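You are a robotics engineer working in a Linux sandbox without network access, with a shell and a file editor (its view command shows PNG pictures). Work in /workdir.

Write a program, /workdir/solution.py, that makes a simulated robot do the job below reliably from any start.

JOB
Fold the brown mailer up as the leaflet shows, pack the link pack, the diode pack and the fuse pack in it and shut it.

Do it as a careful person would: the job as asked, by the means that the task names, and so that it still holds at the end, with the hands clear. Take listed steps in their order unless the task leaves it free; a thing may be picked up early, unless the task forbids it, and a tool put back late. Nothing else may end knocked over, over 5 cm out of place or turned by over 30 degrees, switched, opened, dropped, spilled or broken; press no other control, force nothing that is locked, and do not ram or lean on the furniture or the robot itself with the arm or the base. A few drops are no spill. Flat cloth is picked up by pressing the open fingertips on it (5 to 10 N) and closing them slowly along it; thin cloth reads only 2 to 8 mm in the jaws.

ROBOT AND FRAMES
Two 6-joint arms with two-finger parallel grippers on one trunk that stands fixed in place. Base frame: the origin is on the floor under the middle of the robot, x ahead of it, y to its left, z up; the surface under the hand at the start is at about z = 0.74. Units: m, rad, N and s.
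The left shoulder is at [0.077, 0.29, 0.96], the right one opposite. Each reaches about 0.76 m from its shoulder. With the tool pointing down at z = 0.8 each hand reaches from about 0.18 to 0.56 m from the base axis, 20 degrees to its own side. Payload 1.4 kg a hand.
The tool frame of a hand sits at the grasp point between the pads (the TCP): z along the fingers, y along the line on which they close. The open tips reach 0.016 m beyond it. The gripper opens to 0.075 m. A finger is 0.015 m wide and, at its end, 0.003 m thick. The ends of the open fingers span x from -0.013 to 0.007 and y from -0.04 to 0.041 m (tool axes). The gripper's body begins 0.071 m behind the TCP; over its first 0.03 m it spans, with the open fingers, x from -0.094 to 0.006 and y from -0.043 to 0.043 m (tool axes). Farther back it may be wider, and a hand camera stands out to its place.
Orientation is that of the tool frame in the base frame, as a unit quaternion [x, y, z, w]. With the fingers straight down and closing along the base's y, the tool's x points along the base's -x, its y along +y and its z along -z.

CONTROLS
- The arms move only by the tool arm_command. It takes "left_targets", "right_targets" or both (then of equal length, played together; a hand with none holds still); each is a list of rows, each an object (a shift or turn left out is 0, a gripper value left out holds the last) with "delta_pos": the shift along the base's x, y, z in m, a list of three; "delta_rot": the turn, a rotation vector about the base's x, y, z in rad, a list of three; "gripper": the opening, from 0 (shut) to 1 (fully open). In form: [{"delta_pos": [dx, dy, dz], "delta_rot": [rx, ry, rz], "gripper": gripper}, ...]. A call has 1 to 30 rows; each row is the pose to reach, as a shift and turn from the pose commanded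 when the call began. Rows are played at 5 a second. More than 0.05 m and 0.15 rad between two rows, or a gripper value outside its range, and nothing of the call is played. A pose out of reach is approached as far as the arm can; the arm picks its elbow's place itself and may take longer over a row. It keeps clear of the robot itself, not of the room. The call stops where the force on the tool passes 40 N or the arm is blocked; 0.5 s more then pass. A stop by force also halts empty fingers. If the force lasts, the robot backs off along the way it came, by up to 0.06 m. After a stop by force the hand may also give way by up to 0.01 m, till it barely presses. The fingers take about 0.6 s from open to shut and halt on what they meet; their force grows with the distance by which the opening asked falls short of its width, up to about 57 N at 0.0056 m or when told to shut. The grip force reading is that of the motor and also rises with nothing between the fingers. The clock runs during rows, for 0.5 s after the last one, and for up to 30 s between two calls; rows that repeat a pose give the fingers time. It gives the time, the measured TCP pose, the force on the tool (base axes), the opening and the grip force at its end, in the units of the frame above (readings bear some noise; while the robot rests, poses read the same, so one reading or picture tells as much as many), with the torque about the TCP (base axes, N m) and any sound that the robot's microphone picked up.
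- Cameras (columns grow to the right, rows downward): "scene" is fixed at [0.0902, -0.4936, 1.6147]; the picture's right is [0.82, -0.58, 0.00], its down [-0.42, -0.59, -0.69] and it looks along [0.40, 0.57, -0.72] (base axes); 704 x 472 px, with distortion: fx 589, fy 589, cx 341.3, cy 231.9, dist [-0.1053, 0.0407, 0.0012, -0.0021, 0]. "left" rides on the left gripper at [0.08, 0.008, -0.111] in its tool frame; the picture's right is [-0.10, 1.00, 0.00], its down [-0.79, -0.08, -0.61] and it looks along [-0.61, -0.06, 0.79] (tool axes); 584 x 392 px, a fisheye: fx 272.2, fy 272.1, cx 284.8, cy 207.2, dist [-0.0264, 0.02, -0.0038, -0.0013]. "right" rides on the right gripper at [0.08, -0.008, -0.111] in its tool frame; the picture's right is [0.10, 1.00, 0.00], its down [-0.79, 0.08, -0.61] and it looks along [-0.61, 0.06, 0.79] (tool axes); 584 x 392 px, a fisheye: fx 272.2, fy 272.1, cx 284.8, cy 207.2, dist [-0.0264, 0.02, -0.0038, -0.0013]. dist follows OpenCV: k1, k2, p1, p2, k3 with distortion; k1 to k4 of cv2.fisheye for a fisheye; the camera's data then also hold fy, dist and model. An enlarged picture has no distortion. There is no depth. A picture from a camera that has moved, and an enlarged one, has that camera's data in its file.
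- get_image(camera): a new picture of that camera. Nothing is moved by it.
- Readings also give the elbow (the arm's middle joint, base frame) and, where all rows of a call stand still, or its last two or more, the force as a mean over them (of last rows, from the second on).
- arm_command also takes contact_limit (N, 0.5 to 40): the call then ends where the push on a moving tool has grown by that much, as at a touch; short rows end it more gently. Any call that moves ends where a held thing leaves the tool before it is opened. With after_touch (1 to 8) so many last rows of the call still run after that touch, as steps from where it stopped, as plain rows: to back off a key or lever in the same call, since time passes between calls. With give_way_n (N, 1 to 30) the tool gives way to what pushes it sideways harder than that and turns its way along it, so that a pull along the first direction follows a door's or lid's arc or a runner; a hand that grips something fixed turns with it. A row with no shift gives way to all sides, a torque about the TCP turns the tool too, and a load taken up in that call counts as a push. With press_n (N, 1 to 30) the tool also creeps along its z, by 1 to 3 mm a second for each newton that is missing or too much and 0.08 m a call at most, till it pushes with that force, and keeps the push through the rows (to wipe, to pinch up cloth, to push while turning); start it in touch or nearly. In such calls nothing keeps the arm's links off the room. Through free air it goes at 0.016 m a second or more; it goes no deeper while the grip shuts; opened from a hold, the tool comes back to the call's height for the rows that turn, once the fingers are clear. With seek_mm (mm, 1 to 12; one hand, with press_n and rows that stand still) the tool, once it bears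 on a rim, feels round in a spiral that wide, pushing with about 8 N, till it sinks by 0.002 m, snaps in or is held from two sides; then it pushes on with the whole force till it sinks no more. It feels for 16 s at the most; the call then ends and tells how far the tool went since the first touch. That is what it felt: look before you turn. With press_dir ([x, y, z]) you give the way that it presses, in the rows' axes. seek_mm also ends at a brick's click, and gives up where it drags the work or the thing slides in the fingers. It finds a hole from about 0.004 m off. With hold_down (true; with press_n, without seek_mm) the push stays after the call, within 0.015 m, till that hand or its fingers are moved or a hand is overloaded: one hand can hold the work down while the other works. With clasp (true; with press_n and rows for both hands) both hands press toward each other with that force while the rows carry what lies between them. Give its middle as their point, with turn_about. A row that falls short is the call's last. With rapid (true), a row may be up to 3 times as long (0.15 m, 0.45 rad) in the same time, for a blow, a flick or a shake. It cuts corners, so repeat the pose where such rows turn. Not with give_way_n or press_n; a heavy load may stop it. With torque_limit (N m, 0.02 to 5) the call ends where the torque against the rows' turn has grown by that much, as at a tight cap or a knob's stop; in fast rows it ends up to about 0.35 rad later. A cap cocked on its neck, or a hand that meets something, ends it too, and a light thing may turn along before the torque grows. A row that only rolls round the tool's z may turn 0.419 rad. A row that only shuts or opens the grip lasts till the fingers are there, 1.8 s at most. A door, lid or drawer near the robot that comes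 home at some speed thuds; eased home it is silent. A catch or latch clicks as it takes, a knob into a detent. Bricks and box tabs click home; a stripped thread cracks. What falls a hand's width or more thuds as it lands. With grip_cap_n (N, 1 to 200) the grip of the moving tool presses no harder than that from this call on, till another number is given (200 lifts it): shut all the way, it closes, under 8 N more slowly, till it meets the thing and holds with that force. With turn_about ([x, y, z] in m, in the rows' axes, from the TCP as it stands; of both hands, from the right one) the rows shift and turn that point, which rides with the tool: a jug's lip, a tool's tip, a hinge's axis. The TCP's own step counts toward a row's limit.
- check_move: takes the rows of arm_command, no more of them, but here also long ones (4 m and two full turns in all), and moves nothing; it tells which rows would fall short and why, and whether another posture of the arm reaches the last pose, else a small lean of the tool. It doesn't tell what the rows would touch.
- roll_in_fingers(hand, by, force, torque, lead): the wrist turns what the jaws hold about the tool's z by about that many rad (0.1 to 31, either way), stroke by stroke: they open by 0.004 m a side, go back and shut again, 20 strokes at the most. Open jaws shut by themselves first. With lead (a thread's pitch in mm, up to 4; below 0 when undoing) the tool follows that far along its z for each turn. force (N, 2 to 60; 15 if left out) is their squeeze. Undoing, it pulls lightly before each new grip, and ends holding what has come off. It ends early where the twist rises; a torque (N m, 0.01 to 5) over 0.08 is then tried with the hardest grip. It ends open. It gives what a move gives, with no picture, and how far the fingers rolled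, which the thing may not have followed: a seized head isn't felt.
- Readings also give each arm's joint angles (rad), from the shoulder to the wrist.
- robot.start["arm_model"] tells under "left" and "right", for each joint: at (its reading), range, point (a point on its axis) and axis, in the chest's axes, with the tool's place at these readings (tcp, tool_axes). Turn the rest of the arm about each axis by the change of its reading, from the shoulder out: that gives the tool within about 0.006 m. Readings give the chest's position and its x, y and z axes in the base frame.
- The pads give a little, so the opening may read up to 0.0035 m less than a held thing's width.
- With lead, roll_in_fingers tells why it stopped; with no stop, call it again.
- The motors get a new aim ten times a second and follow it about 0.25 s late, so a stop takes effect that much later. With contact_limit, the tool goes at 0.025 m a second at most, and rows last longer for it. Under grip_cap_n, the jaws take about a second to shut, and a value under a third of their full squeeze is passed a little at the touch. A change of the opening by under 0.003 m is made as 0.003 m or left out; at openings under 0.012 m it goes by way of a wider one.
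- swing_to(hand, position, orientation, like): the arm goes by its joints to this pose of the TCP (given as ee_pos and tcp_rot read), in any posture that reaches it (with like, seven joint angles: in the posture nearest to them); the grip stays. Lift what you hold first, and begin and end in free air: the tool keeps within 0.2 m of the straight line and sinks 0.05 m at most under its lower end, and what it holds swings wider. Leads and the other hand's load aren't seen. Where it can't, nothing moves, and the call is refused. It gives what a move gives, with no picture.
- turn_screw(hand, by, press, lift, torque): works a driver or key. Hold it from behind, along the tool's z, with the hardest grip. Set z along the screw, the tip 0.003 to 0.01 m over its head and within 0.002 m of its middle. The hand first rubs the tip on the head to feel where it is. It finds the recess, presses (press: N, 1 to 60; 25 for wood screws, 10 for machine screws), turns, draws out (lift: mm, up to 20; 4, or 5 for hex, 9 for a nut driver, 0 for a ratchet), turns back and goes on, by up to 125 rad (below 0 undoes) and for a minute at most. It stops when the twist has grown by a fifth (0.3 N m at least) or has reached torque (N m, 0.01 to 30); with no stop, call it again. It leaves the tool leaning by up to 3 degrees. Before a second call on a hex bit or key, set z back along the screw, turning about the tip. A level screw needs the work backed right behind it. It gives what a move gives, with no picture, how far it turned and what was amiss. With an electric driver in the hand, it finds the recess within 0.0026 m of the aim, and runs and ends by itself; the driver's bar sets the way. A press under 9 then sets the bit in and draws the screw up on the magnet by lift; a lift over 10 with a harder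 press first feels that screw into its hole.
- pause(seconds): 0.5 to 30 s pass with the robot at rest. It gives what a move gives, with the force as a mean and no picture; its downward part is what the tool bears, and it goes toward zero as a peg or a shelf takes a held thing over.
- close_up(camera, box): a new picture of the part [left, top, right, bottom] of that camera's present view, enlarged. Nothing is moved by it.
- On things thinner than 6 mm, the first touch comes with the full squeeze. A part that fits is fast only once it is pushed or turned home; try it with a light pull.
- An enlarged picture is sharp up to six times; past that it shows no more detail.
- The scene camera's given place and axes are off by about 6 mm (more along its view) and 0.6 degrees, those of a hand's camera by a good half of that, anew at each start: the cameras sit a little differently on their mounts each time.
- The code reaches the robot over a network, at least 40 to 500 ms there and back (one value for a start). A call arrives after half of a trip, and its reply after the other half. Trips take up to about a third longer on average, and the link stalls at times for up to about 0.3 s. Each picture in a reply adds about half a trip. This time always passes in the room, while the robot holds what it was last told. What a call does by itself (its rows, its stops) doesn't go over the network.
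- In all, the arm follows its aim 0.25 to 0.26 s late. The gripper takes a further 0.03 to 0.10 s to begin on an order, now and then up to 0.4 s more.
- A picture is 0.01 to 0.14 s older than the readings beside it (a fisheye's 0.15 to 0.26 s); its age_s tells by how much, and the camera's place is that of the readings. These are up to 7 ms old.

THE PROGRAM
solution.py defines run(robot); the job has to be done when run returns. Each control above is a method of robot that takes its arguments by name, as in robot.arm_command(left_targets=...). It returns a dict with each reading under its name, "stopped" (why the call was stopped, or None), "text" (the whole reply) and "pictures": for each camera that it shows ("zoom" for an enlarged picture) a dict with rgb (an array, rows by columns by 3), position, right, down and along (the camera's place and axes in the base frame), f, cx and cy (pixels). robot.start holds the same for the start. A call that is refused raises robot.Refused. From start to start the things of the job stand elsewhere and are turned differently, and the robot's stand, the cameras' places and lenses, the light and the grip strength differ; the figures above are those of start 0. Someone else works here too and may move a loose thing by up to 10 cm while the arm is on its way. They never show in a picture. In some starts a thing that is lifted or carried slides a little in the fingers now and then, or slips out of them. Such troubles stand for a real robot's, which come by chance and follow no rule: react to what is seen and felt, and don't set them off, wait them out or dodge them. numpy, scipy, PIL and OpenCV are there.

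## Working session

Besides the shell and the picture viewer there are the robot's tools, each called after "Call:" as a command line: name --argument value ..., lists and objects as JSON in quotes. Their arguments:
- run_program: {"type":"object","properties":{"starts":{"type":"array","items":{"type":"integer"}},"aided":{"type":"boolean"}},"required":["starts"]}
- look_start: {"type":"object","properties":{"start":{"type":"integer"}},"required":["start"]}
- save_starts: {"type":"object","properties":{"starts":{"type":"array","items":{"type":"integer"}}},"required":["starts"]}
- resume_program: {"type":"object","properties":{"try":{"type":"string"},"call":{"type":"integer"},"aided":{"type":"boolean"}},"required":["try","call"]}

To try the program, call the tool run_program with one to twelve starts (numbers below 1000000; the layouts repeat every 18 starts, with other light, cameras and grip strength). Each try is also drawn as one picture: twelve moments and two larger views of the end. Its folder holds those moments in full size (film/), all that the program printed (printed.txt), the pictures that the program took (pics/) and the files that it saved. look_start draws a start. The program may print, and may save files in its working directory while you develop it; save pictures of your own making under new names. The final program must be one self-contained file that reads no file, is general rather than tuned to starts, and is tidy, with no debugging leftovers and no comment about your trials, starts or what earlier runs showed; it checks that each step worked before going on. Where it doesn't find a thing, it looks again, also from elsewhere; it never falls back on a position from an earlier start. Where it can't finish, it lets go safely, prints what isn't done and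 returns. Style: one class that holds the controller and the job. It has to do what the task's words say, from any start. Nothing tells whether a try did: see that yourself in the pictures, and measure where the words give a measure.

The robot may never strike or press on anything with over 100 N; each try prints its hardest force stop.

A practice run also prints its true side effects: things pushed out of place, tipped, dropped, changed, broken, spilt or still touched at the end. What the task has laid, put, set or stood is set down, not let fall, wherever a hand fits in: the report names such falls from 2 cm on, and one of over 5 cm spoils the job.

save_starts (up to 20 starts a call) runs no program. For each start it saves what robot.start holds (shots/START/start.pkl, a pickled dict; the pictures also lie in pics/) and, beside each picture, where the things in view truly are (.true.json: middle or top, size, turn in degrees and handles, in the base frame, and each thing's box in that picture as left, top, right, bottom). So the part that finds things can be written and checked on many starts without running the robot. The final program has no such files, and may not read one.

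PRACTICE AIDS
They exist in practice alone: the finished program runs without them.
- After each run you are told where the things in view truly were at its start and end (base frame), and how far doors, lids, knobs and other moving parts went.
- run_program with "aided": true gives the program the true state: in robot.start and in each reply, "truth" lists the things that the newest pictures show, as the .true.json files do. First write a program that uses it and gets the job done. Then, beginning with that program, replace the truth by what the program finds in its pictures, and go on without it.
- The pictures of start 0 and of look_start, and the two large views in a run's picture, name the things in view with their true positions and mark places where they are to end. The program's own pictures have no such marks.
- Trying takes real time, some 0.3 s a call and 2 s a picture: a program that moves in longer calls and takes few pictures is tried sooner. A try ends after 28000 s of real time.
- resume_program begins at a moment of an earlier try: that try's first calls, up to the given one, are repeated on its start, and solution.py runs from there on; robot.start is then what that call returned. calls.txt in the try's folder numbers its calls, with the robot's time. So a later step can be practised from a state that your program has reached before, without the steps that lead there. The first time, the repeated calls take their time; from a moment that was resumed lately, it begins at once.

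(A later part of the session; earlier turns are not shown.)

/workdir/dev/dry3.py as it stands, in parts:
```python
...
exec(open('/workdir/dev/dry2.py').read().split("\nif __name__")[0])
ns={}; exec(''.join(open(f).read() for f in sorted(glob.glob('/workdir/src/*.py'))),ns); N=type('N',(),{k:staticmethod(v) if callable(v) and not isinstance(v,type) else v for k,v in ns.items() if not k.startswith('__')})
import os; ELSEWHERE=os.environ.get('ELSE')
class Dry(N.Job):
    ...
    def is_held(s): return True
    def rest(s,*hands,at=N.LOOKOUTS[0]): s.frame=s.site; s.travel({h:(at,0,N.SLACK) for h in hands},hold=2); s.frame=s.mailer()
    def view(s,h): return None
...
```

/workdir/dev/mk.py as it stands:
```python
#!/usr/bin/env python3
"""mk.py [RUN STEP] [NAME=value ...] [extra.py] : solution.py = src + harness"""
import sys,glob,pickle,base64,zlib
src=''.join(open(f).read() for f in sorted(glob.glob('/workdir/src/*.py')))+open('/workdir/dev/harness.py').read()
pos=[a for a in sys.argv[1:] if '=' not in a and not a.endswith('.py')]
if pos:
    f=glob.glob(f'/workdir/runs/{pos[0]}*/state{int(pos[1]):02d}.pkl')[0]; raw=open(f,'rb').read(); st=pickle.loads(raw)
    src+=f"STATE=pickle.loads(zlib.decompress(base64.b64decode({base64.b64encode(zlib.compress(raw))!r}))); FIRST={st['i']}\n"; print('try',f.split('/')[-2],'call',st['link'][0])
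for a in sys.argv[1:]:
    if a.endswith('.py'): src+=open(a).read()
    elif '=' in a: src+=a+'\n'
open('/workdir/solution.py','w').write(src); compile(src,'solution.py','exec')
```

```bash
cd /workdir; sed -i 's/    def rest(s,\*hands,at=N.LOOKOUTS\[0\]): s.frame=s.site; /    def rest(s,*hands,at=N.LOOKOUTS[0]): s.frame=s.site; [s.travel({h:T}) for h in hands for T in s.detour(h,s.here(h))]; /' dev/dry3.py; (timeout 280 python3 dev/dry3.py 6 2>&1 | cut -c1-170 | tail -32) & (timeout 280 python3 dev/dry3.py 0 .38 .09 .397 2>&1 | cut -c1-170 > /tmp/d2.txt) ; wait; echo ----; tail -22 /tmp/d2.txt
```

```text
  slide link pack [ 0.57 -0.15  9.  ] [ 0.04  -0.032] right lean 20
  slide diode pack [   0.62   -0.05 -139.  ] [ 0.072 -0.08 ] right lean 45
  site [0.34 0.09]
  !! fold the right back ear call 76 table right -3.46 row 0/6
  slide diode pack [   0.69   -0.13 -139.  ] [-0.088 -0.04 ] right lean 45
  !! pack the fuse pack call 200 wall -32.2 row 6/9
  !! pack the fuse pack call 201 wall -32.1 row 1/4
  !! pack the fuse pack call 202 wall -23 row 0/1
  !! pack the fuse pack call 203 wall -23 row 0/3
  !! pack the fuse pack call 204 wall -23.1 row 0/7
t 722 calls 276
----
  !! raise the front wall call 42 table left -3.28 row 3/7
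  !! fold the right back ear call 63 table right -0.605 row 11/12
  !! fold the right back ear call 64 table right -8.15 row 0/6
t 672 calls 260
```

```bash
cd /workdir; sed "s#/workdir/src/#/workdir/src_081/#; s/\[s.travel({h:T}) for h in hands for T in s.detour(h,s.here(h))\]; //" dev/dry3.py > /tmp/dry3old.py; timeout 280 python3 /tmp/dry3old.py 6 2>&1 | cut -c1-170 | tail -8; rm -rf src_082; cp -r src src_082; python3 dev/mk.py
```

```text
  !! fold the right back ear call 76 table right -3.46 row 0/6
  slide diode pack [   0.69   -0.13 -139.  ] [-0.088 -0.04 ] right lean 45
  !! pack the fuse pack call 200 wall -32.2 row 6/9
  !! pack the fuse pack call 201 wall -32.1 row 1/4
  !! pack the fuse pack call 202 wall -23 row 0/1
  !! pack the fuse pack call 203 wall -23 row 0/3
  !! pack the fuse pack call 204 wall -23.1 row 0/7
t 694 calls 265
```

Call:
run_program --starts '[108,114,115,116,118,119,120,121,122,123,124,125]' --aided true

```text
start 108: the program ran to its end; ended at 835 s after 380 calls; force stops 0; side effects: none; picture: runs/082_start108/film.png
truly, at the start (base frame, m): brown mailer middle [0.42, 0.045, 0.741], turned -96.0 degrees; link pack middle [0.505, -0.244, 0.748], turned 4.0 degrees; brown mailer inside top [0.424, 0.045, 0.743], turned -96.0 degrees; diode pack middle [0.607, -0.185, 0.748], turned 57.0 degrees; fuse pack middle [0.552, 0.317, 0.748], turned -154.0 degrees; two-stud strip middle [0.36, -0.405, 0.745], turned -5.0 degrees; brown mailer left front ear middle [0.346, 0.178, 0.741], turned to -0.0 degrees (shut 90.0, open 0.0); brown mailer front wall middle [0.332, 0.054, 0.741], turned to 0.0 degrees (shut 90.0, open 0.0); three-stud strip middle [0.4, -0.35, 0.745], turned 1.0 degrees; brown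 mailer left outer wall middle [0.434, 0.181, 0.741], turned to -0.0 degrees (shut 90.0, open 0.0); four-stud strip middle [0.38, -0.3, 0.745], turned -3.0 degrees; orange riser middle [0.45, -0.4, 0.745], turned -86.0 degrees; brown mailer left wall top middle [0.438, 0.216, 0.741], turned to 0.0 degrees (shut 90.0, open 0.0); brown mailer left inner wall middle [0.441, 0.251, 0.741], turned to 0.0 degrees (shut 90.0, open 0.0); brown mailer right front ear middle [0.321, -0.07, 0.741], turned to -0.0 degrees (shut 90.0, open 0.0); brown mailer left back ear middle [0.52, 0.161, 0.741], turned to 0.0 degrees (shut 90.0, open 0.0)
truly, at the end (base frame, m): brown mailer right wall top middle [0.357, -0.074, 0.807], turned to 81.8 degrees (shut 90.0, open 0.0); brown mailer right outer wall middle [0.357, -0.077, 0.774], turned to 89.6 degrees (shut 90.0, open 0.0); brown mailer right lid wing middle [0.358, -0.066, 0.78], turned to 89.1 degrees (shut 90.0, open 0.0); brown mailer right inner wall middle [0.357, -0.07, 0.775], turned to 97.5 degrees (shut 90.0, open 0.0); brown mailer left wall top middle [0.359, 0.127, 0.807], turned to 87.0 degrees (shut 90.0, open 0.0); brown mailer left outer wall middle [0.359, 0.13, 0.774], turned to 89.6 degrees (shut 90.0, open 0.0); brown mailer lid middle [0.358, 0.026, 0.804], turned to 91.3 degrees (shut 90.0, open 0.0); brown mailer left inner wall middle [0.359, 0.123, 0.775], turned to 92.4 degrees (shut 90.0, open 0.0); brown mailer left lid wing middle [0.36, 0.119, 0.78], turned to 89.1 degrees (shut 90.0, open 0.0); brown mailer tuck flap middle [0.304, 0.027, 0.773], turned to 88.3 degrees (shut 90.0, open 0.0); brown mailer front wall middle [0.301, 0.027, 0.774], turned to 89.3 degrees (shut 90.0, open 0.0);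 four-stud strip middle [0.38, -0.3, 0.745], turned -3.0 degrees; three-stud strip middle [0.4, -0.35, 0.745], turned 1.0 degrees; two-stud strip middle [0.36, -0.405, 0.745], turned -5.0 degrees; five-stud strip middle [0.55, -0.315, 0.745], turned 2.0 degrees; orange riser middle [0.45, -0.4, 0.745], turned -86.0 degrees
truly, parts that move: brown mailer left front ear turns from 90 (shut) to 0 (open) degrees: -0 at the start, -27.9 to 149.8 on the way, 89.5 at the end; brown mailer front wall turns from 90 (shut) to 0 (open) degrees: 0 at the start, 0 to 146.9 on the way, 89.3 at the end; brown mailer left outer wall turns from 90 (shut) to 0 (open) degrees: -0 at the start, -0.1 to 90.4 on the way, 89.6 at the end; brown mailer left wall top turns from 90 (shut) to 0 (open) degrees: 0 at the start, -0.4 to 88.5 on the way, 87 at the end; brown mailer left inner wall turns from 90 (shut) to 0 (open) degrees: 0 at the start, 0 to 136.7 on the way, 92.4 at the end; brown mailer right front ear turns from 90 (shut) to 0 (open) degrees: -0 at the start, -27.9 to 147.4 on the way, 89.5 at the end; brown mailer left back ear turns from 90 (shut) to 0 (open) degrees: 0 at the start, 0 to 151.6 on the way, 89.5 at the end; brown mailer right wall top turns from 90 (shut) to 0 (open) degrees: 0 at the start, -0.8 to 82.8 on the way, 81.8 at the end
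END shut the lid 380 834  box(-0,-0)-0 lid=91 lfe=90 lbe=90 lo=90 lt=87 li=92 lw=89 rfe=90 ro=90 rt=82 ri=98 rw=89

start 114: the program ran to its end; ended at 962 s after 396 calls; force stops 0; side effects: none; picture: runs/082_start114/film.png
truly, at the start (base frame, m): brown mailer middle [0.436, 0.152, 0.741], turned -88.0 degrees; link pack middle [0.569, -0.149, 0.748], turned 9.0 degrees; brown mailer inside top [0.44, 0.152, 0.743], turned -88.0 degrees; diode pack middle [0.621, -0.051, 0.748], turned -139.0 degrees; fuse pack middle [0.551, 0.445, 0.748], turned -116.0 degrees; brown mailer right front ear middle [0.353, 0.024, 0.741], turned to -0.0 degrees (shut 90.0, open 0.0); four-stud strip middle [0.38, -0.2, 0.745], turned -3.0 degrees; brown mailer right inner wall middle [0.443, -0.055, 0.741], turned to 0.0 degrees (shut 90.0, open 0.0); brown mailer right wall top middle [0.442, -0.02, 0.741], turned to 0.0 degrees (shut 90.0, open 0.0); brown mailer right outer wall middle [0.441, 0.016, 0.741], turned to -0.0 degrees (shut 90.0, open 0.0); three-stud strip middle [0.4, -0.25, 0.745], turned 1.0 degrees; brown mailer left front ear middle [0.344, 0.274, 0.741], turned to -0.0 degrees (shut 90.0, open 0.0); brown mailer front wall middle [0.347, 0.149, 0.741], turned to 0.0 degrees (shut 90.0, open 0.0); brown mailer left outer wall middle [0.431, 0.288, 0.741], turned to -0.0 degrees (shut 90.0, open 0.0); two-stud strip middle [0.36, -0.305, 0.745], turned -5.0 degrees; brown mailer left wall top middle [0.43, 0.324, 0.741], turned to 0.0 degrees (shut 90.0, open 0.0)
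truly, at the end (base frame, m): brown mailer right wall top middle [0.377, -0.02, 0.807], turned to 89.7 degrees (shut 90.0, open 0.0); brown mailer left wall top middle [0.372, 0.18, 0.807], turned to 88.6 degrees (shut 90.0, open 0.0); brown mailer right outer wall middle [0.377, -0.024, 0.774], turned to 89.6 degrees (shut 90.0, open 0.0); brown mailer right lid wing middle [0.378, -0.011, 0.78], turned to 92.1 degrees (shut 90.0, open 0.0); brown mailer right inner wall middle [0.377, -0.017, 0.775], turned to 89.7 degrees (shut 90.0, open 0.0); four-stud strip middle [0.378, -0.201, 0.745], turned -4.0 degrees; brown mailer left outer wall middle [0.372, 0.183, 0.774], turned to 89.6 degrees (shut 90.0, open 0.0); brown mailer left inner wall middle [0.372, 0.176, 0.775], turned to 90.7 degrees (shut 90.0, open 0.0); brown mailer left lid wing middle [0.373, 0.17, 0.78], turned to 93.4 degrees (shut 90.0, open 0.0); three-stud strip middle [0.4, -0.25, 0.745], turned 1.0 degrees; brown mailer lid middle [0.375, 0.08, 0.804], turned to 91.1 degrees (shut 90.0, open 0.0); two-stud strip middle [0.36, -0.305, 0.745], turned -5.0 degrees; brown mailer front wall middle [0.317, 0.078, 0.774], turned to 89.3 degrees (shut 90.0, open 0.0); brown mailer tuck flap middle [0.32, 0.079, 0.773], turned to 88.5 degrees (shut 90.0, open 0.0); orange riser middle [0.45, -0.3, 0.745], turned -86.0 degrees; five-stud strip middle [0.552, -0.199, 0.745], turned 14.0 degrees
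truly, parts that move: brown mailer right front ear turns from 90 (shut) to 0 (open) degrees: -0 at the start, -25 to 150 on the way, 89.5 at the end; brown mailer right inner wall turns from 90 (shut) to 0 (open) degrees: 0 at the start, 0 to 137 on the way, 89.7 at the end; brown mailer right wall top turns from 90 (shut) to 0 (open) degrees: 0 at the start, -0.7 to 90.6 on the way, 89.7 at the end; brown mailer right outer wall turns from 90 (shut) to 0 (open) degrees: -0 at the start, -0.1 to 90.4 on the way, 89.6 at the end; brown mailer left front ear turns from 90 (shut) to 0 (open) degrees: -0 at the start, -25 to 149.5 on the way, 89.5 at the end; brown mailer front wall turns from 90 (shut) to 0 (open) degrees: 0 at the start, 0 to 145.5 on the way, 89.3 at the end; brown mailer left outer wall turns from 90 (shut) to 0 (open) degrees: -0 at the start, -0.1 to 90.4 on the way, 89.6 at the end; brown mailer left wall top turns from 90 (shut) to 0 (open) degrees: 0 at the start, -0.1 to 90.4 on the way, 88.6 at the end
END shut the lid 396 961  box(1,-1)-1 lfe=90 lo=90 lt=89 li=91 lw=93 rfe=90 ro=90 rt=90 ri=90 rw=92

start 115: the program ran to its end; ended at 944 s after 439 calls; force stops 1, the hardest at 40 N; side effects: none; picture: runs/082_start115/film.png
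truly, at the start (base frame, m): brown mailer middle [0.43, 0.164, 0.741], turned -76.0 degrees; link pack middle [0.488, -0.142, 0.748], turned 161.0 degrees; brown mailer inside top [0.434, 0.165, 0.743], turned -76.0 degrees; diode pack middle [0.692, -0.064, 0.748], turned 170.0 degrees; fuse pack middle [0.656, 0.393, 0.748], turned -175.0 degrees; brown mailer left front ear middle [0.315, 0.264, 0.741], turned to -0.0 degrees (shut 90.0, open 0.0); brown mailer left outer wall middle [0.397, 0.296, 0.741], turned to -0.0 degrees (shut 90.0, open 0.0); brown mailer left wall top middle [0.388, 0.331, 0.741], turned to 0.0 degrees (shut 90.0, open 0.0); brown mailer left inner wall middle [0.38, 0.365, 0.741], turned to 0.0 degrees (shut 90.0, open 0.0); brown mailer front wall middle [0.344, 0.142, 0.741], turned to 0.0 degrees (shut 90.0, open 0.0); brown mailer left back ear middle [0.485, 0.307, 0.741], turned to 0.0 degrees (shut 90.0, open 0.0); two-stud strip middle [0.41, -0.305, 0.745], turned -5.0 degrees; brown mailer back wall middle [0.517, 0.186, 0.741], turned to -0.0 degrees (shut 90.0, open 0.0); three-stud strip middle [0.45, -0.25, 0.745], turned 1.0 degrees; orange riser middle [0.5, -0.3, 0.745], turned -86.0 degrees; brown mailer left lid wing middle [0.573, 0.32, 0.741], turned to 0.0 degrees (shut 90.0, open 0.0)
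truly, at the end (base frame, m): brown mailer right wall top middle [0.391, -0.023, 0.807], turned to 83.4 degrees (shut 90.0, open 0.0); brown mailer left wall top middle [0.383, 0.177, 0.807], turned to 90.2 degrees (shut 90.0, open 0.0); brown mailer right outer wall middle [0.391, -0.027, 0.774], turned to 89.6 degrees (shut 90.0, open 0.0); brown mailer right lid wing middle [0.391, -0.015, 0.78], turned to 90.2 degrees (shut 90.0, open 0.0); brown mailer right inner wall middle [0.391, -0.02, 0.775], turned to 95.9 degrees (shut 90.0, open 0.0); brown mailer left outer wall middle [0.383, 0.18, 0.774], turned to 89.6 degrees (shut 90.0, open 0.0); brown mailer left inner wall middle [0.383, 0.173, 0.775], turned to 89.2 degrees (shut 90.0, open 0.0); brown mailer left lid wing middle [0.384, 0.167, 0.781], turned to 95.0 degrees (shut 90.0, open 0.0); four-stud strip middle [0.43, -0.2, 0.745], turned -3.0 degrees; three-stud strip middle [0.45, -0.25, 0.745], turned 1.0 degrees; brown mailer lid middle [0.387, 0.077, 0.804], turned to 91.0 degrees (shut 90.0, open 0.0); brown mailer front wall middle [0.33, 0.074, 0.774], turned to 89.3 degrees (shut 90.0, open 0.0); brown mailer tuck flap middle [0.333, 0.075, 0.773], turned to 88.6 degrees (shut 90.0, open 0.0); two-stud strip middle [0.41, -0.305, 0.745], turned -5.0 degrees; orange riser middle [0.5, -0.3, 0.745], turned -86.0 degrees; five-stud strip middle [0.6, -0.215, 0.745], turned -2.0 degrees
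truly, parts that move: brown mailer left front ear turns from 90 (shut) to 0 (open) degrees: -0 at the start, -21 to 143.8 on the way, 89.5 at the end; brown mailer left outer wall turns from 90 (shut) to 0 (open) degrees: -0 at the start, -0.1 to 90.5 on the way, 89.6 at the end; brown mailer left wall top turns from 90 (shut) to 0 (open) degrees: 0 at the start, -0.1 to 91.5 on the way, 90.2 at the end; brown mailer left inner wall turns from 90 (shut) to 0 (open) degrees: 0 at the start, 0 to 137 on the way, 89.2 at the end; brown mailer front wall turns from 90 (shut) to 0 (open) degrees: 0 at the start, 0 to 144.1 on the way, 89.3 at the end; brown mailer left back ear turns from 90 (shut) to 0 (open) degrees: 0 at the start, 0 to 150.6 on the way, 89.5 at the end; brown mailer back wall turns from 90 (shut) to 0 (open) degrees: -0 at the start, -0.1 to 91.3 on the way, 91.1 at the end; brown mailer left lid wing turns from 90 (shut) to 0 (open) degrees: 0 at the start, -2 to 161.2 on the way, 95 at the end
Setback: stopped in row 4 (left hand): the force on the tool passed its limit at 40 N (the readings are from after the stop); the commanded pose is now the measured one
END shut the lid 439 943  box(0,0)-0 lfe=90 lo=90 lt=90 li=89 lw=95 rfe=90 rbe=90 ro=90 rt=83 ri=96 rw=90

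start 116: the program ran to its end; ended at 877 s after 409 calls; force stops 0; side effects: none; picture: runs/082_start116/film.png
truly, at the start (base frame, m): brown mailer middle [0.271, 0.025, 0.741], turned -75.0 degrees; link pack middle [0.402, -0.242, 0.748], turned 46.0 degrees; brown mailer inside top [0.275, 0.026, 0.743], turned -75.0 degrees; diode pack middle [0.564, -0.249, 0.748], turned 40.0 degrees; fuse pack middle [0.508, 0.243, 0.748], turned 64.0 degrees; brown mailer back wall middle [0.357, 0.048, 0.741], turned to -0.0 degrees (shut 90.0, open 0.0); brown mailer left back ear middle [0.324, 0.168, 0.741], turned to 0.0 degrees (shut 90.0, open 0.0); brown mailer left outer wall middle [0.237, 0.157, 0.741], turned to -0.0 degrees (shut 90.0, open 0.0); brown mailer left lid wing middle [0.413, 0.182, 0.741], turned to 0.0 degrees (shut 90.0, open 0.0); brown mailer lid middle [0.442, 0.07, 0.741], turned to -0.0 degrees (shut 90.0, open 0.0); brown mailer left wall top middle [0.228, 0.191, 0.741], turned to 0.0 degrees (shut 90.0, open 0.0); brown mailer right wall top middle [0.315, -0.141, 0.741], turned to 0.0 degrees (shut 90.0, open 0.0); brown mailer right outer wall middle [0.305, -0.106, 0.741], turned to -0.0 degrees (shut 90.0, open 0.0); brown mailer right inner wall middle [0.323, -0.175, 0.741], turned to 0.0 degrees (shut 90.0, open 0.0); brown mailer left inner wall middle [0.219, 0.226, 0.741], turned to 0.0 degrees (shut 90.0, open 0.0); brown mailer front wall middle [0.185, 0.003, 0.741], turned to 0.0 degrees (shut 90.0, open 0.0)
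truly, at the end (base frame, m): brown mailer right wall top middle [0.404, -0.07, 0.807], turned to 85.2 degrees (shut 90.0, open 0.0); brown mailer right outer wall middle [0.404, -0.073, 0.774], turned to 89.6 degrees (shut 90.0, open 0.0); brown mailer right inner wall middle [0.403, -0.066, 0.775], turned to 94.2 degrees (shut 90.0, open 0.0); brown mailer left wall top middle [0.386, 0.13, 0.807], turned to 90.1 degrees (shut 90.0, open 0.0); brown mailer right lid wing middle [0.404, -0.06, 0.78], turned to 95.0 degrees (shut 90.0, open 0.0); brown mailer left outer wall middle [0.386, 0.133, 0.774], turned to 89.6 degrees (shut 90.0, open 0.0); brown mailer left inner wall middle [0.386, 0.126, 0.775], turned to 89.3 degrees (shut 90.0, open 0.0); brown mailer left lid wing middle [0.388, 0.12, 0.78], turned to 94.5 degrees (shut 90.0, open 0.0); brown mailer lid middle [0.395, 0.03, 0.804], turned to 91.3 degrees (shut 90.0, open 0.0); brown mailer front wall middle [0.338, 0.025, 0.774], turned to 89.2 degrees (shut 90.0, open 0.0); brown mailer tuck flap middle [0.341, 0.025, 0.773], turned to 88.3 degrees (shut 90.0, open 0.0); four-stud strip middle [0.28, -0.35, 0.745], turned -3.0 degrees; brown mailer back wall middle [0.45, 0.035, 0.774], turned to 91.1 degrees (shut 90.0, open 0.0); five-stud strip middle [0.45, -0.365, 0.745], turned 2.0 degrees; three-stud strip middle [0.3, -0.4, 0.745], turned 1.0 degrees; orange riser middle [0.35, -0.45, 0.745], turned -86.0 degrees
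truly, parts that move: brown mailer back wall turns from 90 (shut) to 0 (open) degrees: -0 at the start, -0.1 to 92.5 on the way, 91.1 at the end; brown mailer left back ear turns from 90 (shut) to 0 (open) degrees: 0 at the start, -0.1 to 155.7 on the way, 89.5 at the end; brown mailer left outer wall turns from 90 (shut) to 0 (open) degrees: -0 at the start, -0.1 to 90.4 on the way, 89.6 at the end; brown mailer left lid wing turns from 90 (shut) to 0 (open) degrees: 0 at the start, -1.7 to 160.5 on the way, 94.5 at the end; brown mailer lid turns from 90 (shut) to 0 (open) degrees: -0 at the start, -5 to 91.3 on the way, 91.3 at the end; brown mailer left wall top turns from 90 (shut) to 0 (open) degrees: 0 at the start, -0.6 to 91.8 on the way, 90.1 at the end; brown mailer right wall top turns from 90 (shut) to 0 (open) degrees: 0 at the start, -0.9 to 86 on the way, 85.2 at the end; brown mailer right outer wall turns from 90 (shut) to 0 (open) degrees: -0 at the start, -0.1 to 90.5 on the way, 89.6 at the end
END shut the lid 409 876  box(-1,-1)-1 lid=91 lfe=90 lbe=90 lo=90 lt=90 li=89 lw=94 ro=90 rt=85 ri=94 rw=95

start 118: the program ran to its end; ended at 433 s after 193 calls; force stops 0; side effects: none; picture: runs/082_start118/film.png
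truly, at the start (base frame, m): brown mailer middle [0.427, 0.051, 0.741], turned -66.0 degrees; link pack middle [0.385, -0.208, 0.748], turned -173.0 degrees; brown mailer inside top [0.431, 0.053, 0.743], turned -66.0 degrees; diode pack middle [0.512, -0.267, 0.748], turned 168.0 degrees; fuse pack middle [0.494, 0.328, 0.748], turned -160.0 degrees; two-stud strip middle [0.36, -0.455, 0.745], turned -5.0 degrees; brown mailer left front ear middle [0.296, 0.129, 0.741], turned to -0.0 degrees (shut 90.0, open 0.0); three-stud strip middle [0.4, -0.4, 0.745], turned 1.0 degrees; orange riser middle [0.45, -0.45, 0.745], turned -86.0 degrees; brown mailer left outer wall middle [0.371, 0.175, 0.741], turned to -0.0 degrees (shut 90.0, open 0.0); brown mailer left wall top middle [0.357, 0.208, 0.741], turned to 0.0 degrees (shut 90.0, open 0.0); brown mailer front wall middle [0.346, 0.015, 0.741], turned to 0.0 degrees (shut 90.0, open 0.0); four-stud strip middle [0.38, -0.35, 0.745], turned -3.0 degrees; brown mailer left inner wall middle [0.342, 0.24, 0.741], turned to 0.0 degrees (shut 90.0, open 0.0); brown mailer left back ear middle [0.456, 0.201, 0.741], turned to 0.0 degrees (shut 90.0, open 0.0); orange riser middle [0.54, -0.44, 0.745], turned -95.0 degrees
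truly, at the end (base frame, m): brown mailer middle [0.382, -0.031, 0.741], turned -155.0 degrees; link pack middle [0.387, -0.247, 0.748], turned -173.0 degrees; brown mailer inside top [0.384, -0.034, 0.743], turned -155.0 degrees; diode pack middle [0.512, -0.267, 0.748], turned 168.0 degrees; fuse pack middle [0.494, 0.328, 0.748], turned -160.0 degrees; brown mailer right lid wing middle [0.336, -0.201, 0.829], turned to 17.5 degrees (shut 90.0, open 0.0); brown mailer right back ear middle [0.304, -0.158, 0.76], turned to 0.0 degrees (shut 90.0, open 0.0); brown mailer lid middle [0.442, -0.158, 0.825], turned to 18.5 degrees (shut 90.0, open 0.0); brown mailer tuck flap middle [0.463, -0.201, 0.893], turned to -0.8 degrees (shut 90.0, open 0.0); brown mailer back wall middle [0.418, -0.106, 0.761], turned to 36.4 degrees (shut 90.0, open 0.0); brown mailer right outer wall middle [0.259, -0.089, 0.742], turned to 0.0 degrees (shut 90.0, open 0.0); brown mailer right wall top middle [0.227, -0.104, 0.741], turned to -0.8 degrees (shut 90.0, open 0.0); brown mailer right inner wall middle [0.197, -0.119, 0.751], turned to 18.1 degrees (shut 90.0, open 0.0); brown mailer right front ear middle [0.242, -0.026, 0.772], turned to 0.0 degrees (shut 90.0, open 0.0); brown mailer front wall middle [0.355, 0.028, 0.773], turned to 74.8 degrees (shut 90.0, open 0.0); brown mailer left lid wing middle [0.547, -0.108, 0.825], turned to 0.0 degrees (shut 90.0, open 0.0)
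truly, parts that move: brown mailer left front ear turns from 90 (shut) to 0 (open) degrees: -0 at the start, -23.7 to 0.1 on the way, -7.5 at the end; brown mailer left outer wall turns from 90 (shut) to 0 (open) degrees: -0 at the start, -0.1 to 1 on the way, 0.2 at the end; brown mailer left wall top turns from 90 (shut) to 0 (open) degrees: 0 at the start, -0.2 to 0.9 on the way, -0.1 at the end; brown mailer front wall turns from 90 (shut) to 0 (open) degrees: 0 at the start, 0 to 145.1 on the way, 74.8 at the end; brown mailer left inner wall turns from 90 (shut) to 0 (open) degrees: 0 at the start, 0 to 49.4 on the way, 20.5 at the end; brown mailer left back ear turns from 90 (shut) to 0 (open) degrees: 0 at the start, 0 to 0.3 on the way, 0.3 at the end; brown mailer right front ear turns from 90 (shut) to 0 (open) degrees: -0 at the start, -23.7 to 12.7 on the way, 0 at the end; brown mailer right outer wall turns from 90 (shut) to 0 (open) degrees: -0 at the start, -2.8 to 0.5 on the way, 0 at the end
Setback: the back wall did not come up
Setback: the back wall did not come up
Stopped: the mailer was not recognised. Not done: raise the back wall, fold the right back ear, fold the right front ear, fold the left back ear, fold the left front ear, roll in the left side, roll in the right side, pack the link pack, pack the diode pack, pack the fuse pack, fold the tuck flap, fold the right wing, fold the left wing, shut the lid
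END raise the back wall 193 433  box(203,-55)-32 front=75 back=36 lid=18 tuck=-1 rt=-1 ri=18 rw=18

start 119: the program ran to its end; ended at 863 s after 388 calls; force stops 0; side effects: none; picture: runs/082_start119/film.png
truly, at the start (base frame, m): brown mailer middle [0.438, 0.084, 0.741], turned -86.0 degrees; link pack middle [0.678, -0.249, 0.748], turned 169.0 degrees; brown mailer inside top [0.442, 0.084, 0.743], turned -86.0 degrees; diode pack middle [0.614, -0.136, 0.748], turned 16.0 degrees; fuse pack middle [0.699, 0.289, 0.748], turned -158.0 degrees; brown mailer right inner wall middle [0.453, -0.123, 0.741], turned to 0.0 degrees (shut 90.0, open 0.0); brown mailer left front ear middle [0.342, 0.202, 0.741], turned to -0.0 degrees (shut 90.0, open 0.0); brown mailer right front ear middle [0.36, -0.047, 0.741], turned to -0.0 degrees (shut 90.0, open 0.0); brown mailer right wall top middle [0.451, -0.088, 0.741], turned to 0.0 degrees (shut 90.0, open 0.0); brown mailer left outer wall middle [0.429, 0.219, 0.741], turned to -0.0 degrees (shut 90.0, open 0.0); brown mailer right outer wall middle [0.448, -0.052, 0.741], turned to -0.0 degrees (shut 90.0, open 0.0); four-stud strip middle [0.43, -0.3, 0.745], turned -3.0 degrees; brown mailer left wall top middle [0.426, 0.255, 0.741], turned to 0.0 degrees (shut 90.0, open 0.0); brown mailer left inner wall middle [0.424, 0.29, 0.741], turned to 0.0 degrees (shut 90.0, open 0.0); brown mailer front wall middle [0.35, 0.077, 0.741], turned to 0.0 degrees (shut 90.0, open 0.0); three-stud strip middle [0.45, -0.35, 0.745], turned 1.0 degrees
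truly, at the end (base frame, m): brown mailer right wall top middle [0.378, -0.082, 0.807], turned to 86.2 degrees (shut 90.0, open 0.0); brown mailer right outer wall middle [0.378, -0.085, 0.774], turned to 89.6 degrees (shut 90.0, open 0.0); brown mailer right lid wing middle [0.379, -0.074, 0.78], turned to 89.1 degrees (shut 90.0, open 0.0); brown mailer right inner wall middle [0.378, -0.078, 0.775], turned to 93.1 degrees (shut 90.0, open 0.0); brown mailer left wall top middle [0.38, 0.119, 0.807], turned to 86.3 degrees (shut 90.0, open 0.0); brown mailer left outer wall middle [0.38, 0.122, 0.774], turned to 89.6 degrees (shut 90.0, open 0.0); brown mailer left inner wall middle [0.38, 0.115, 0.775], turned to 93.1 degrees (shut 90.0, open 0.0); brown mailer left lid wing middle [0.381, 0.11, 0.78], turned to 90.6 degrees (shut 90.0, open 0.0); brown mailer lid middle [0.379, 0.019, 0.804], turned to 91.2 degrees (shut 90.0, open 0.0); four-stud strip middle [0.43, -0.3, 0.745], turned -3.0 degrees; brown mailer front wall middle [0.322, 0.019, 0.774], turned to 89.2 degrees (shut 90.0, open 0.0); three-stud strip middle [0.45, -0.35, 0.745], turned 1.0 degrees; two-stud strip middle [0.41, -0.405, 0.745], turned -5.0 degrees; orange riser middle [0.5, -0.4, 0.745], turned -86.0 degrees; five-stud strip middle [0.6, -0.315, 0.745], turned 2.0 degrees; orange riser middle [0.59, -0.39, 0.745], turned -95.0 degrees
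truly, parts that move: brown mailer right inner wall turns from 90 (shut) to 0 (open) degrees: 0 at the start, 0 to 136.6 on the way, 93.1 at the end; brown mailer left front ear turns from 90 (shut) to 0 (open) degrees: -0 at the start, -22.3 to 149.3 on the way, 89.5 at the end; brown mailer right front ear turns from 90 (shut) to 0 (open) degrees: -0 at the start, -22.3 to 149.4 on the way, 89.5 at the end; brown mailer right wall top turns from 90 (shut) to 0 (open) degrees: 0 at the start, -0.6 to 87.1 on the way, 86.2 at the end; brown mailer left outer wall turns from 90 (shut) to 0 (open) degrees: -0 at the start, -0.1 to 90.4 on the way, 89.6 at the end; brown mailer right outer wall turns from 90 (shut) to 0 (open) degrees: -0 at the start, -0.1 to 90.5 on the way, 89.6 at the end; brown mailer left wall top turns from 90 (shut) to 0 (open) degrees: 0 at the start, -0.8 to 87.7 on the way, 86.3 at the end; brown mailer left inner wall turns from 90 (shut) to 0 (open) degrees: 0 at the start, 0 to 134.4 on the way, 93.1 at the end
END shut the lid 388 862  box(0,-1)-0 lid=91 lfe=90 lbe=90 lo=90 lt=86 li=93 lw=91 rfe=90 ro=90 rt=86 ri=93 rw=89

start 120: the program ran to its end; ended at 834 s after 390 calls; force stops 1, the hardest at 40 N; side effects: none; picture: runs/082_start120/film.png
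truly, at the start (base frame, m): brown mailer middle [0.374, 0.098, 0.741], turned -86.0 degrees; link pack middle [0.336, -0.191, 0.748], turned 2.0 degrees; brown mailer inside top [0.378, 0.099, 0.743], turned -86.0 degrees; diode pack middle [0.528, -0.129, 0.748], turned -128.0 degrees; fuse pack middle [0.551, 0.324, 0.748], turned -122.0 degrees; brown mailer right front ear middle [0.294, -0.032, 0.741], turned to -0.0 degrees (shut 90.0, open 0.0); brown mailer left front ear middle [0.278, 0.218, 0.741], turned to -0.0 degrees (shut 90.0, open 0.0); brown mailer right outer wall middle [0.382, -0.037, 0.741], turned to -0.0 degrees (shut 90.0, open 0.0); brown mailer right wall top middle [0.385, -0.073, 0.741], turned to 0.0 degrees (shut 90.0, open 0.0); brown mailer front wall middle [0.285, 0.093, 0.741], turned to 0.0 degrees (shut 90.0, open 0.0); brown mailer right inner wall middle [0.387, -0.108, 0.741], turned to 0.0 degrees (shut 90.0, open 0.0); brown mailer left outer wall middle [0.365, 0.234, 0.741], turned to -0.0 degrees (shut 90.0, open 0.0); brown mailer left wall top middle [0.363, 0.27, 0.741], turned to 0.0 degrees (shut 90.0, open 0.0); brown mailer left inner wall middle [0.36, 0.305, 0.741], turned to 0.0 degrees (shut 90.0, open 0.0); brown mailer left back ear middle [0.453, 0.229, 0.741], turned to 0.0 degrees (shut 90.0, open 0.0); brown mailer right back ear middle [0.469, -0.021, 0.741], turned to 0.0 degrees (shut 90.0, open 0.0)
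truly, at the end (base frame, m): brown mailer left wall top middle [0.378, 0.16, 0.807], turned to 87.2 degrees (shut 90.0, open 0.0); brown mailer right wall top middle [0.383, -0.04, 0.807], turned to 88.3 degrees (shut 90.0, open 0.0); brown mailer right outer wall middle [0.383, -0.044, 0.774], turned to 89.6 degrees (shut 90.0, open 0.0); brown mailer left outer wall middle [0.378, 0.163, 0.774], turned to 89.6 degrees (shut 90.0, open 0.0); brown mailer right lid wing middle [0.384, -0.032, 0.78], turned to 89.1 degrees (shut 90.0, open 0.0); brown mailer right inner wall middle [0.383, -0.036, 0.775], turned to 91.0 degrees (shut 90.0, open 0.0); brown mailer left inner wall middle [0.378, 0.156, 0.775], turned to 92.2 degrees (shut 90.0, open 0.0); four-stud strip middle [0.339, -0.241, 0.745], turned 1.0 degrees; brown mailer left lid wing middle [0.379, 0.151, 0.78], turned to 92.6 degrees (shut 90.0, open 0.0); three-stud strip middle [0.35, -0.3, 0.745], turned 1.0 degrees; brown mailer lid middle [0.381, 0.06, 0.804], turned to 91.2 degrees (shut 90.0, open 0.0); brown mailer front wall middle [0.323, 0.059, 0.774], turned to 89.2 degrees (shut 90.0, open 0.0); five-stud strip middle [0.5, -0.265, 0.745], turned 2.0 degrees; two-stud strip middle [0.31, -0.355, 0.745], turned -5.0 degrees; orange riser middle [0.4, -0.35, 0.745], turned -86.0 degrees; orange riser middle [0.49, -0.34, 0.745], turned -95.0 degrees
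truly, parts that move: brown mailer right front ear turns from 90 (shut) to 0 (open) degrees: -0 at the start, -25.8 to 149.9 on the way, 89.5 at the end; brown mailer left front ear turns from 90 (shut) to 0 (open) degrees: -0 at the start, -25.8 to 149.5 on the way, 89.5 at the end; brown mailer right outer wall turns from 90 (shut) to 0 (open) degrees: -0 at the start, -0.1 to 90.4 on the way, 89.6 at the end; brown mailer right wall top turns from 90 (shut) to 0 (open) degrees: 0 at the start, -1.2 to 89.4 on the way, 88.3 at the end; brown mailer front wall turns from 90 (shut) to 0 (open) degrees: 0 at the start, 0 to 145.8 on the way, 89.2 at the end; brown mailer right inner wall turns from 90 (shut) to 0 (open) degrees: 0 at the start, 0 to 137.4 on the way, 91 at the end; brown mailer left outer wall turns from 90 (shut) to 0 (open) degrees: -0 at the start, -0.1 to 90.4 on the way, 89.6 at the end; brown mailer left wall top turns from 90 (shut) to 0 (open) degrees: 0 at the start, -0.6 to 88.3 on the way, 87.2 at the end
END shut the lid 390 833  box(-0,1)-1 lfe=90 lo=90 lt=87 li=92 lw=93 rfe=90 ro=90 rt=88 ri=91 rw=89

start 121: the program ran to its end; ended at 1047 s after 478 calls; force stops 0; side effects: none; picture: runs/082_start121/film.png
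truly, at the start (base frame, m): brown mailer middle [0.413, 0.042, 0.741], turned -102.0 degrees; link pack middle [0.526, -0.263, 0.748], turned 15.0 degrees; brown mailer inside top [0.417, 0.041, 0.743], turned -102.0 degrees; diode pack middle [0.66, -0.188, 0.748], turned 40.0 degrees; fuse pack middle [0.656, 0.285, 0.748], turned -26.0 degrees; brown mailer left front ear middle [0.354, 0.183, 0.741], turned to -0.0 degrees (shut 90.0, open 0.0); two-stud strip middle [0.36, -0.455, 0.745], turned -5.0 degrees; brown mailer left outer wall middle [0.442, 0.175, 0.741], turned to -0.0 degrees (shut 90.0, open 0.0); brown mailer left wall top middle [0.45, 0.21, 0.741], turned to 0.0 degrees (shut 90.0, open 0.0); brown mailer left inner wall middle [0.457, 0.244, 0.741], turned to 0.0 degrees (shut 90.0, open 0.0); brown mailer front wall middle [0.326, 0.061, 0.741], turned to 0.0 degrees (shut 90.0, open 0.0); three-stud strip middle [0.4, -0.4, 0.745], turned 1.0 degrees; orange riser middle [0.45, -0.45, 0.745], turned -86.0 degrees; brown mailer left back ear middle [0.525, 0.145, 0.741], turned to 0.0 degrees (shut 90.0, open 0.0); four-stud strip middle [0.38, -0.35, 0.745], turned -3.0 degrees; brown mailer back wall middle [0.5, 0.023, 0.741], turned to -0.0 degrees (shut 90.0, open 0.0)
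truly, at the end (base frame, m): brown mailer middle [0.389, 0.163, 0.741], turned -93.0 degrees; link pack middle [0.386, 0.111, 0.751], turned -5.0 degrees; brown mailer inside top [0.393, 0.163, 0.743], turned -93.0 degrees; diode pack middle [0.396, 0.165, 0.751], turned -4.0 degrees; fuse pack middle [0.389, 0.215, 0.751], turned -5.0 degrees; brown mailer left lid wing middle [0.423, 0.256, 0.86], turned to 83.7 degrees (shut 90.0, open 0.0); brown mailer tuck flap middle [0.408, 0.162, 0.918], turned to 81.5 degrees (shut 90.0, open 0.0); brown mailer left wall top middle [0.395, 0.263, 0.807], turned to 85.9 degrees (shut 90.0, open 0.0); brown mailer lid middle [0.441, 0.16, 0.861], turned to 4.5 degrees (shut 90.0, open 0.0); brown mailer left outer wall middle [0.395, 0.267, 0.774], turned to 89.6 degrees (shut 90.0, open 0.0); brown mailer left inner wall middle [0.395, 0.259, 0.775], turned to 93.4 degrees (shut 90.0, open 0.0); brown mailer left front ear middle [0.363, 0.265, 0.773], turned to 89.5 degrees (shut 90.0, open 0.0); brown mailer right lid wing middle [0.412, 0.071, 0.86], turned to 93.4 degrees (shut 90.0, open 0.0); brown mailer right wall top middle [0.383, 0.063, 0.807], turned to 85.4 degrees (shut 90.0, open 0.0); four-stud strip middle [0.38, -0.35, 0.745], turned -3.0 degrees; brown mailer right outer wall middle [0.383, 0.06, 0.774], turned to 89.6 degrees (shut 90.0, open 0.0)
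truly, parts that move: brown mailer left front ear turns from 90 (shut) to 0 (open) degrees: -0 at the start, -26.4 to 150.8 on the way, 89.5 at the end; brown mailer left outer wall turns from 90 (shut) to 0 (open) degrees: -0 at the start, -0.1 to 90.5 on the way, 89.6 at the end; brown mailer left wall top turns from 90 (shut) to 0 (open) degrees: 0 at the start, -0.1 to 87.7 on the way, 85.9 at the end; brown mailer left inner wall turns from 90 (shut) to 0 (open) degrees: 0 at the start, 0 to 136.1 on the way, 93.4 at the end; brown mailer front wall turns from 90 (shut) to 0 (open) degrees: 0 at the start, 0 to 146 on the way, 89.2 at the end; brown mailer left back ear turns from 90 (shut) to 0 (open) degrees: 0 at the start, 0 to 145.4 on the way, 89.5 at the end; brown mailer back wall turns from 90 (shut) to 0 (open) degrees: -0 at the start, -0.1 to 91.2 on the way, 90 at the end; brown mailer right front ear turns from 90 (shut) to 0 (open) degrees: -0 at the start, -26.4 to 149.7 on the way, 89.5 at the end
Setback: stopped in row 12 (left hand): the arm was blocked; the commanded pose is now the measured one
Setback: the lid caught on the tray
Stopped: stopped in row 10 (left hand): the arm was blocked (forearm on something outside); the commanded pose is now the measured one. Not done: shut the lid
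The left hand is not clear: stopped in row 11 (left hand): the arm was blocked; the commanded pose is now the measured one
END shut the lid 478 1047  box(2,2)-0 lid=4 tuck=82 lfe=90 lbe=90 lo=90 lt=86 li=93 lw=84 rt=85 rw=93

start 122: the program ran to its end; ended at 835 s after 403 calls; force stops 0; side effects: none; picture: runs/082_start122/film.png
truly, at the start (base frame, m): brown mailer middle [0.408, 0.047, 0.741], turned -87.0 degrees; link pack middle [0.554, -0.221, 0.748], turned 10.0 degrees; brown mailer inside top [0.412, 0.047, 0.743], turned -87.0 degrees; diode pack middle [0.682, -0.205, 0.748], turned 91.0 degrees; fuse pack middle [0.583, 0.293, 0.748], turned -79.0 degrees; brown mailer left front ear middle [0.314, 0.167, 0.741], turned to -0.0 degrees (shut 90.0, open 0.0); brown mailer front wall middle [0.32, 0.042, 0.741], turned to 0.0 degrees (shut 90.0, open 0.0); brown mailer left outer wall middle [0.401, 0.183, 0.741], turned to -0.0 degrees (shut 90.0, open 0.0); two-stud strip middle [0.36, -0.405, 0.745], turned -5.0 degrees; brown mailer left wall top middle [0.399, 0.219, 0.741], turned to 0.0 degrees (shut 90.0, open 0.0); brown mailer left inner wall middle [0.397, 0.254, 0.741], turned to 0.0 degrees (shut 90.0, open 0.0); three-stud strip middle [0.4, -0.35, 0.745], turned 1.0 degrees; brown mailer left back ear middle [0.489, 0.177, 0.741], turned to 0.0 degrees (shut 90.0, open 0.0); orange riser middle [0.45, -0.4, 0.745], turned -86.0 degrees; four-stud strip middle [0.38, -0.3, 0.745], turned -3.0 degrees; brown mailer back wall middle [0.497, 0.052, 0.741], turned to -0.0 degrees (shut 90.0, open 0.0)
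truly, at the end (base frame, m): brown mailer right wall top middle [0.379, -0.08, 0.807], turned to 89.5 degrees (shut 90.0, open 0.0); brown mailer right outer wall middle [0.38, -0.083, 0.774], turned to 89.6 degrees (shut 90.0, open 0.0); brown mailer right lid wing middle [0.38, -0.072, 0.78], turned to 89.5 degrees (shut 90.0, open 0.0); brown mailer right inner wall middle [0.379, -0.076, 0.775], turned to 89.9 degrees (shut 90.0, open 0.0); brown mailer left wall top middle [0.361, 0.12, 0.807], turned to 89.1 degrees (shut 90.0, open 0.0); brown mailer left outer wall middle [0.36, 0.123, 0.774], turned to 89.6 degrees (shut 90.0, open 0.0); brown mailer left inner wall middle [0.361, 0.116, 0.775], turned to 90.3 degrees (shut 90.0, open 0.0); brown mailer left lid wing middle [0.362, 0.111, 0.78], turned to 91.3 degrees (shut 90.0, open 0.0); brown mailer lid middle [0.37, 0.02, 0.804], turned to 91.3 degrees (shut 90.0, open 0.0); four-stud strip middle [0.38, -0.3, 0.745], turned -3.0 degrees; brown mailer front wall middle [0.313, 0.014, 0.774], turned to 89.2 degrees (shut 90.0, open 0.0); brown mailer tuck flap middle [0.316, 0.015, 0.773], turned to 88.4 degrees (shut 90.0, open 0.0); three-stud strip middle [0.4, -0.35, 0.745], turned 1.0 degrees; two-stud strip middle [0.36, -0.405, 0.745], turned -5.0 degrees; five-stud strip middle [0.55, -0.315, 0.745], turned 2.0 degrees; orange riser middle [0.45, -0.4, 0.745], turned -86.0 degrees
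truly, parts that move: brown mailer left front ear turns from 90 (shut) to 0 (open) degrees: -0 at the start, -24.6 to 151.3 on the way, 89.5 at the end; brown mailer front wall turns from 90 (shut) to 0 (open) degrees: 0 at the start, 0 to 145.4 on the way, 89.2 at the end; brown mailer left outer wall turns from 90 (shut) to 0 (open) degrees: -0 at the start, -0.1 to 90.4 on the way, 89.6 at the end; brown mailer left wall top turns from 90 (shut) to 0 (open) degrees: 0 at the start, -0.4 to 90.3 on the way, 89.1 at the end; brown mailer left inner wall turns from 90 (shut) to 0 (open) degrees: 0 at the start, -0.2 to 134.2 on the way, 90.3 at the end; brown mailer left back ear turns from 90 (shut) to 0 (open) degrees: 0 at the start, 0 to 150.6 on the way, 89.5 at the end; brown mailer back wall turns from 90 (shut) to 0 (open) degrees: -0 at the start, -0.1 to 91.2 on the way, 91.2 at the end; brown mailer right front ear turns from 90 (shut) to 0 (open) degrees: -0 at the start, -24.6 to 149.2 on the way, 89.5 at the end
END shut the lid 403 835  box(1,-1)-0 lid=91 lfe=90 lbe=90 lo=90 lt=89 li=90 lw=91 ro=90 rt=90 ri=90 rw=90

start 123: the program ran to its end; ended at 792 s after 378 calls; force stops 0; side effects: none; picture: runs/082_start123/film.png
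truly, at the start (base frame, m): brown mailer middle [0.333, 0.048, 0.741], turned -81.0 degrees; link pack middle [0.463, -0.242, 0.748], turned 7.0 degrees; brown mailer inside top [0.337, 0.049, 0.743], turned -81.0 degrees; diode pack middle [0.559, -0.167, 0.748], turned -103.0 degrees; fuse pack middle [0.443, 0.308, 0.748], turned -17.0 degrees; brown mailer left outer wall middle [0.312, 0.182, 0.741], turned to -0.0 degrees (shut 90.0, open 0.0); brown mailer left front ear middle [0.227, 0.158, 0.741], turned to -0.0 degrees (shut 90.0, open 0.0); brown mailer left wall top middle [0.306, 0.218, 0.741], turned to 0.0 degrees (shut 90.0, open 0.0); brown mailer left back ear middle [0.4, 0.185, 0.741], turned to 0.0 degrees (shut 90.0, open 0.0); brown mailer front wall middle [0.245, 0.034, 0.741], turned to 0.0 degrees (shut 90.0, open 0.0); brown mailer left inner wall middle [0.3, 0.252, 0.741], turned to 0.0 degrees (shut 90.0, open 0.0); brown mailer back wall middle [0.421, 0.062, 0.741], turned to -0.0 degrees (shut 90.0, open 0.0); two-stud strip middle [0.26, -0.405, 0.745], turned -5.0 degrees; orange riser middle [0.35, -0.4, 0.745], turned -86.0 degrees; three-stud strip middle [0.3, -0.35, 0.745], turned 1.0 degrees; brown mailer left lid wing middle [0.489, 0.19, 0.741], turned to 0.0 degrees (shut 90.0, open 0.0)
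truly, at the end (base frame, m): brown mailer left wall top middle [0.413, 0.197, 0.807], turned to 89.3 degrees (shut 90.0, open 0.0); brown mailer left outer wall middle [0.412, 0.201, 0.774], turned to 89.6 degrees (shut 90.0, open 0.0); brown mailer left lid wing middle [0.415, 0.19, 0.78], turned to 89.6 degrees (shut 90.0, open 0.0); brown mailer left inner wall middle [0.413, 0.194, 0.775], turned to 90.1 degrees (shut 90.0, open 0.0); brown mailer right wall top middle [0.441, -0.001, 0.807], turned to 89.7 degrees (shut 90.0, open 0.0); brown mailer right outer wall middle [0.442, -0.004, 0.774], turned to 89.6 degrees (shut 90.0, open 0.0); brown mailer right inner wall middle [0.441, 0.003, 0.775], turned to 89.7 degrees (shut 90.0, open 0.0); brown mailer right lid wing middle [0.441, 0.009, 0.78], turned to 93.2 degrees (shut 90.0, open 0.0); four-stud strip middle [0.28, -0.3, 0.745], turned -3.0 degrees; brown mailer lid middle [0.427, 0.098, 0.804], turned to 91.2 degrees (shut 90.0, open 0.0); brown mailer front wall middle [0.371, 0.09, 0.774], turned to 89.2 degrees (shut 90.0, open 0.0); brown mailer tuck flap middle [0.374, 0.091, 0.773], turned to 88.4 degrees (shut 90.0, open 0.0); five-stud strip middle [0.45, -0.315, 0.745], turned 2.0 degrees; brown mailer back wall middle [0.482, 0.106, 0.774], turned to 91.1 degrees (shut 90.0, open 0.0); three-stud strip middle [0.3, -0.35, 0.745], turned 1.0 degrees; orange riser middle [0.35, -0.4, 0.745], turned -86.0 degrees
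truly, parts that move: brown mailer left outer wall turns from 90 (shut) to 0 (open) degrees: -0 at the start, -0.1 to 90.4 on the way, 89.6 at the end; brown mailer left front ear turns from 90 (shut) to 0 (open) degrees: -0 at the start, -27 to 149.6 on the way, 89.5 at the end; brown mailer left wall top turns from 90 (shut) to 0 (open) degrees: 0 at the start, 0 to 90.8 on the way, 89.3 at the end; brown mailer left back ear turns from 90 (shut) to 0 (open) degrees: 0 at the start, 0 to 156.2 on the way, 89.5 at the end; brown mailer front wall turns from 90 (shut) to 0 (open) degrees: 0 at the start, 0 to 146.2 on the way, 89.2 at the end; brown mailer left inner wall turns from 90 (shut) to 0 (open) degrees: 0 at the start, 0 to 135.5 on the way, 90.1 at the end; brown mailer back wall turns from 90 (shut) to 0 (open) degrees: -0 at the start, -0.1 to 91.2 on the way, 91.1 at the end; brown mailer left lid wing turns from 90 (shut) to 0 (open) degrees: 0 at the start, -0.8 to 154.2 on the way, 89.6 at the end
Setback: the tuck did not stay folded
END shut the lid 378 792  box(-1,-1)-0 lfe=90 lbe=90 lo=90 lt=89 li=90 lw=90 rfe=90 rbe=90 ro=90 rt=90 ri=90 rw=93

start 124: the program ran to its end; ended at 815 s after 399 calls; force stops 0; side effects: none; picture: runs/082_start124/film.png
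truly, at the start (base frame, m): brown mailer middle [0.376, 0.082, 0.741], turned -103.0 degrees; link pack middle [0.329, -0.274, 0.748], turned 164.0 degrees; brown mailer inside top [0.38, 0.081, 0.743], turned -103.0 degrees; diode pack middle [0.473, -0.193, 0.748], turned 22.0 degrees; fuse pack middle [0.615, 0.227, 0.748], turned 175.0 degrees; brown mailer right inner wall middle [0.329, -0.12, 0.741], turned to 0.0 degrees (shut 90.0, open 0.0); brown mailer right wall top middle [0.337, -0.086, 0.741], turned to 0.0 degrees (shut 90.0, open 0.0); brown mailer right outer wall middle [0.345, -0.051, 0.741], turned to -0.0 degrees (shut 90.0, open 0.0); brown mailer front wall middle [0.29, 0.102, 0.741], turned to 0.0 degrees (shut 90.0, open 0.0); brown mailer right front ear middle [0.263, -0.02, 0.741], turned to -0.0 degrees (shut 90.0, open 0.0); brown mailer left front ear middle [0.32, 0.223, 0.741], turned to -0.0 degrees (shut 90.0, open 0.0); brown mailer right back ear middle [0.433, -0.06, 0.741], turned to 0.0 degrees (shut 90.0, open 0.0); brown mailer left outer wall middle [0.407, 0.214, 0.741], turned to -0.0 degrees (shut 90.0, open 0.0); brown mailer left wall top middle [0.416, 0.249, 0.741], turned to 0.0 degrees (shut 90.0, open 0.0); brown mailer back wall middle [0.463, 0.061, 0.741], turned to -0.0 degrees (shut 90.0, open 0.0); brown mailer left inner wall middle [0.424, 0.283, 0.741], turned to 0.0 degrees (shut 90.0, open 0.0)
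truly, at the end (base frame, m): brown mailer right wall top middle [0.382, -0.067, 0.806], turned to 90.5 degrees (shut 90.0, open 0.0); brown mailer right outer wall middle [0.382, -0.071, 0.774], turned to 89.6 degrees (shut 90.0, open 0.0); brown mailer right lid wing middle [0.383, -0.06, 0.78], turned to 89.1 degrees (shut 90.0, open 0.0); brown mailer left wall top middle [0.382, 0.133, 0.807], turned to 88.9 degrees (shut 90.0, open 0.0); brown mailer right inner wall middle [0.382, -0.064, 0.774], turned to 88.9 degrees (shut 90.0, open 0.0); brown mailer left outer wall middle [0.382, 0.136, 0.774], turned to 89.6 degrees (shut 90.0, open 0.0); brown mailer left inner wall middle [0.382, 0.129, 0.775], turned to 90.5 degrees (shut 90.0, open 0.0); brown mailer left lid wing middle [0.383, 0.124, 0.78], turned to 91.5 degrees (shut 90.0, open 0.0); brown mailer lid middle [0.382, 0.033, 0.804], turned to 91.2 degrees (shut 90.0, open 0.0); brown mailer front wall middle [0.325, 0.033, 0.774], turned to 89.2 degrees (shut 90.0, open 0.0); four-stud strip middle [0.33, -0.35, 0.745], turned -3.0 degrees; three-stud strip middle [0.35, -0.4, 0.745], turned 1.0 degrees; five-stud strip middle [0.5, -0.365, 0.745], turned 2.0 degrees; orange riser middle [0.4, -0.45, 0.745], turned -86.0 degrees; two-stud strip middle [0.31, -0.455, 0.745], turned -5.0 degrees; orange riser middle [0.49, -0.44, 0.745], turned -95.0 degrees
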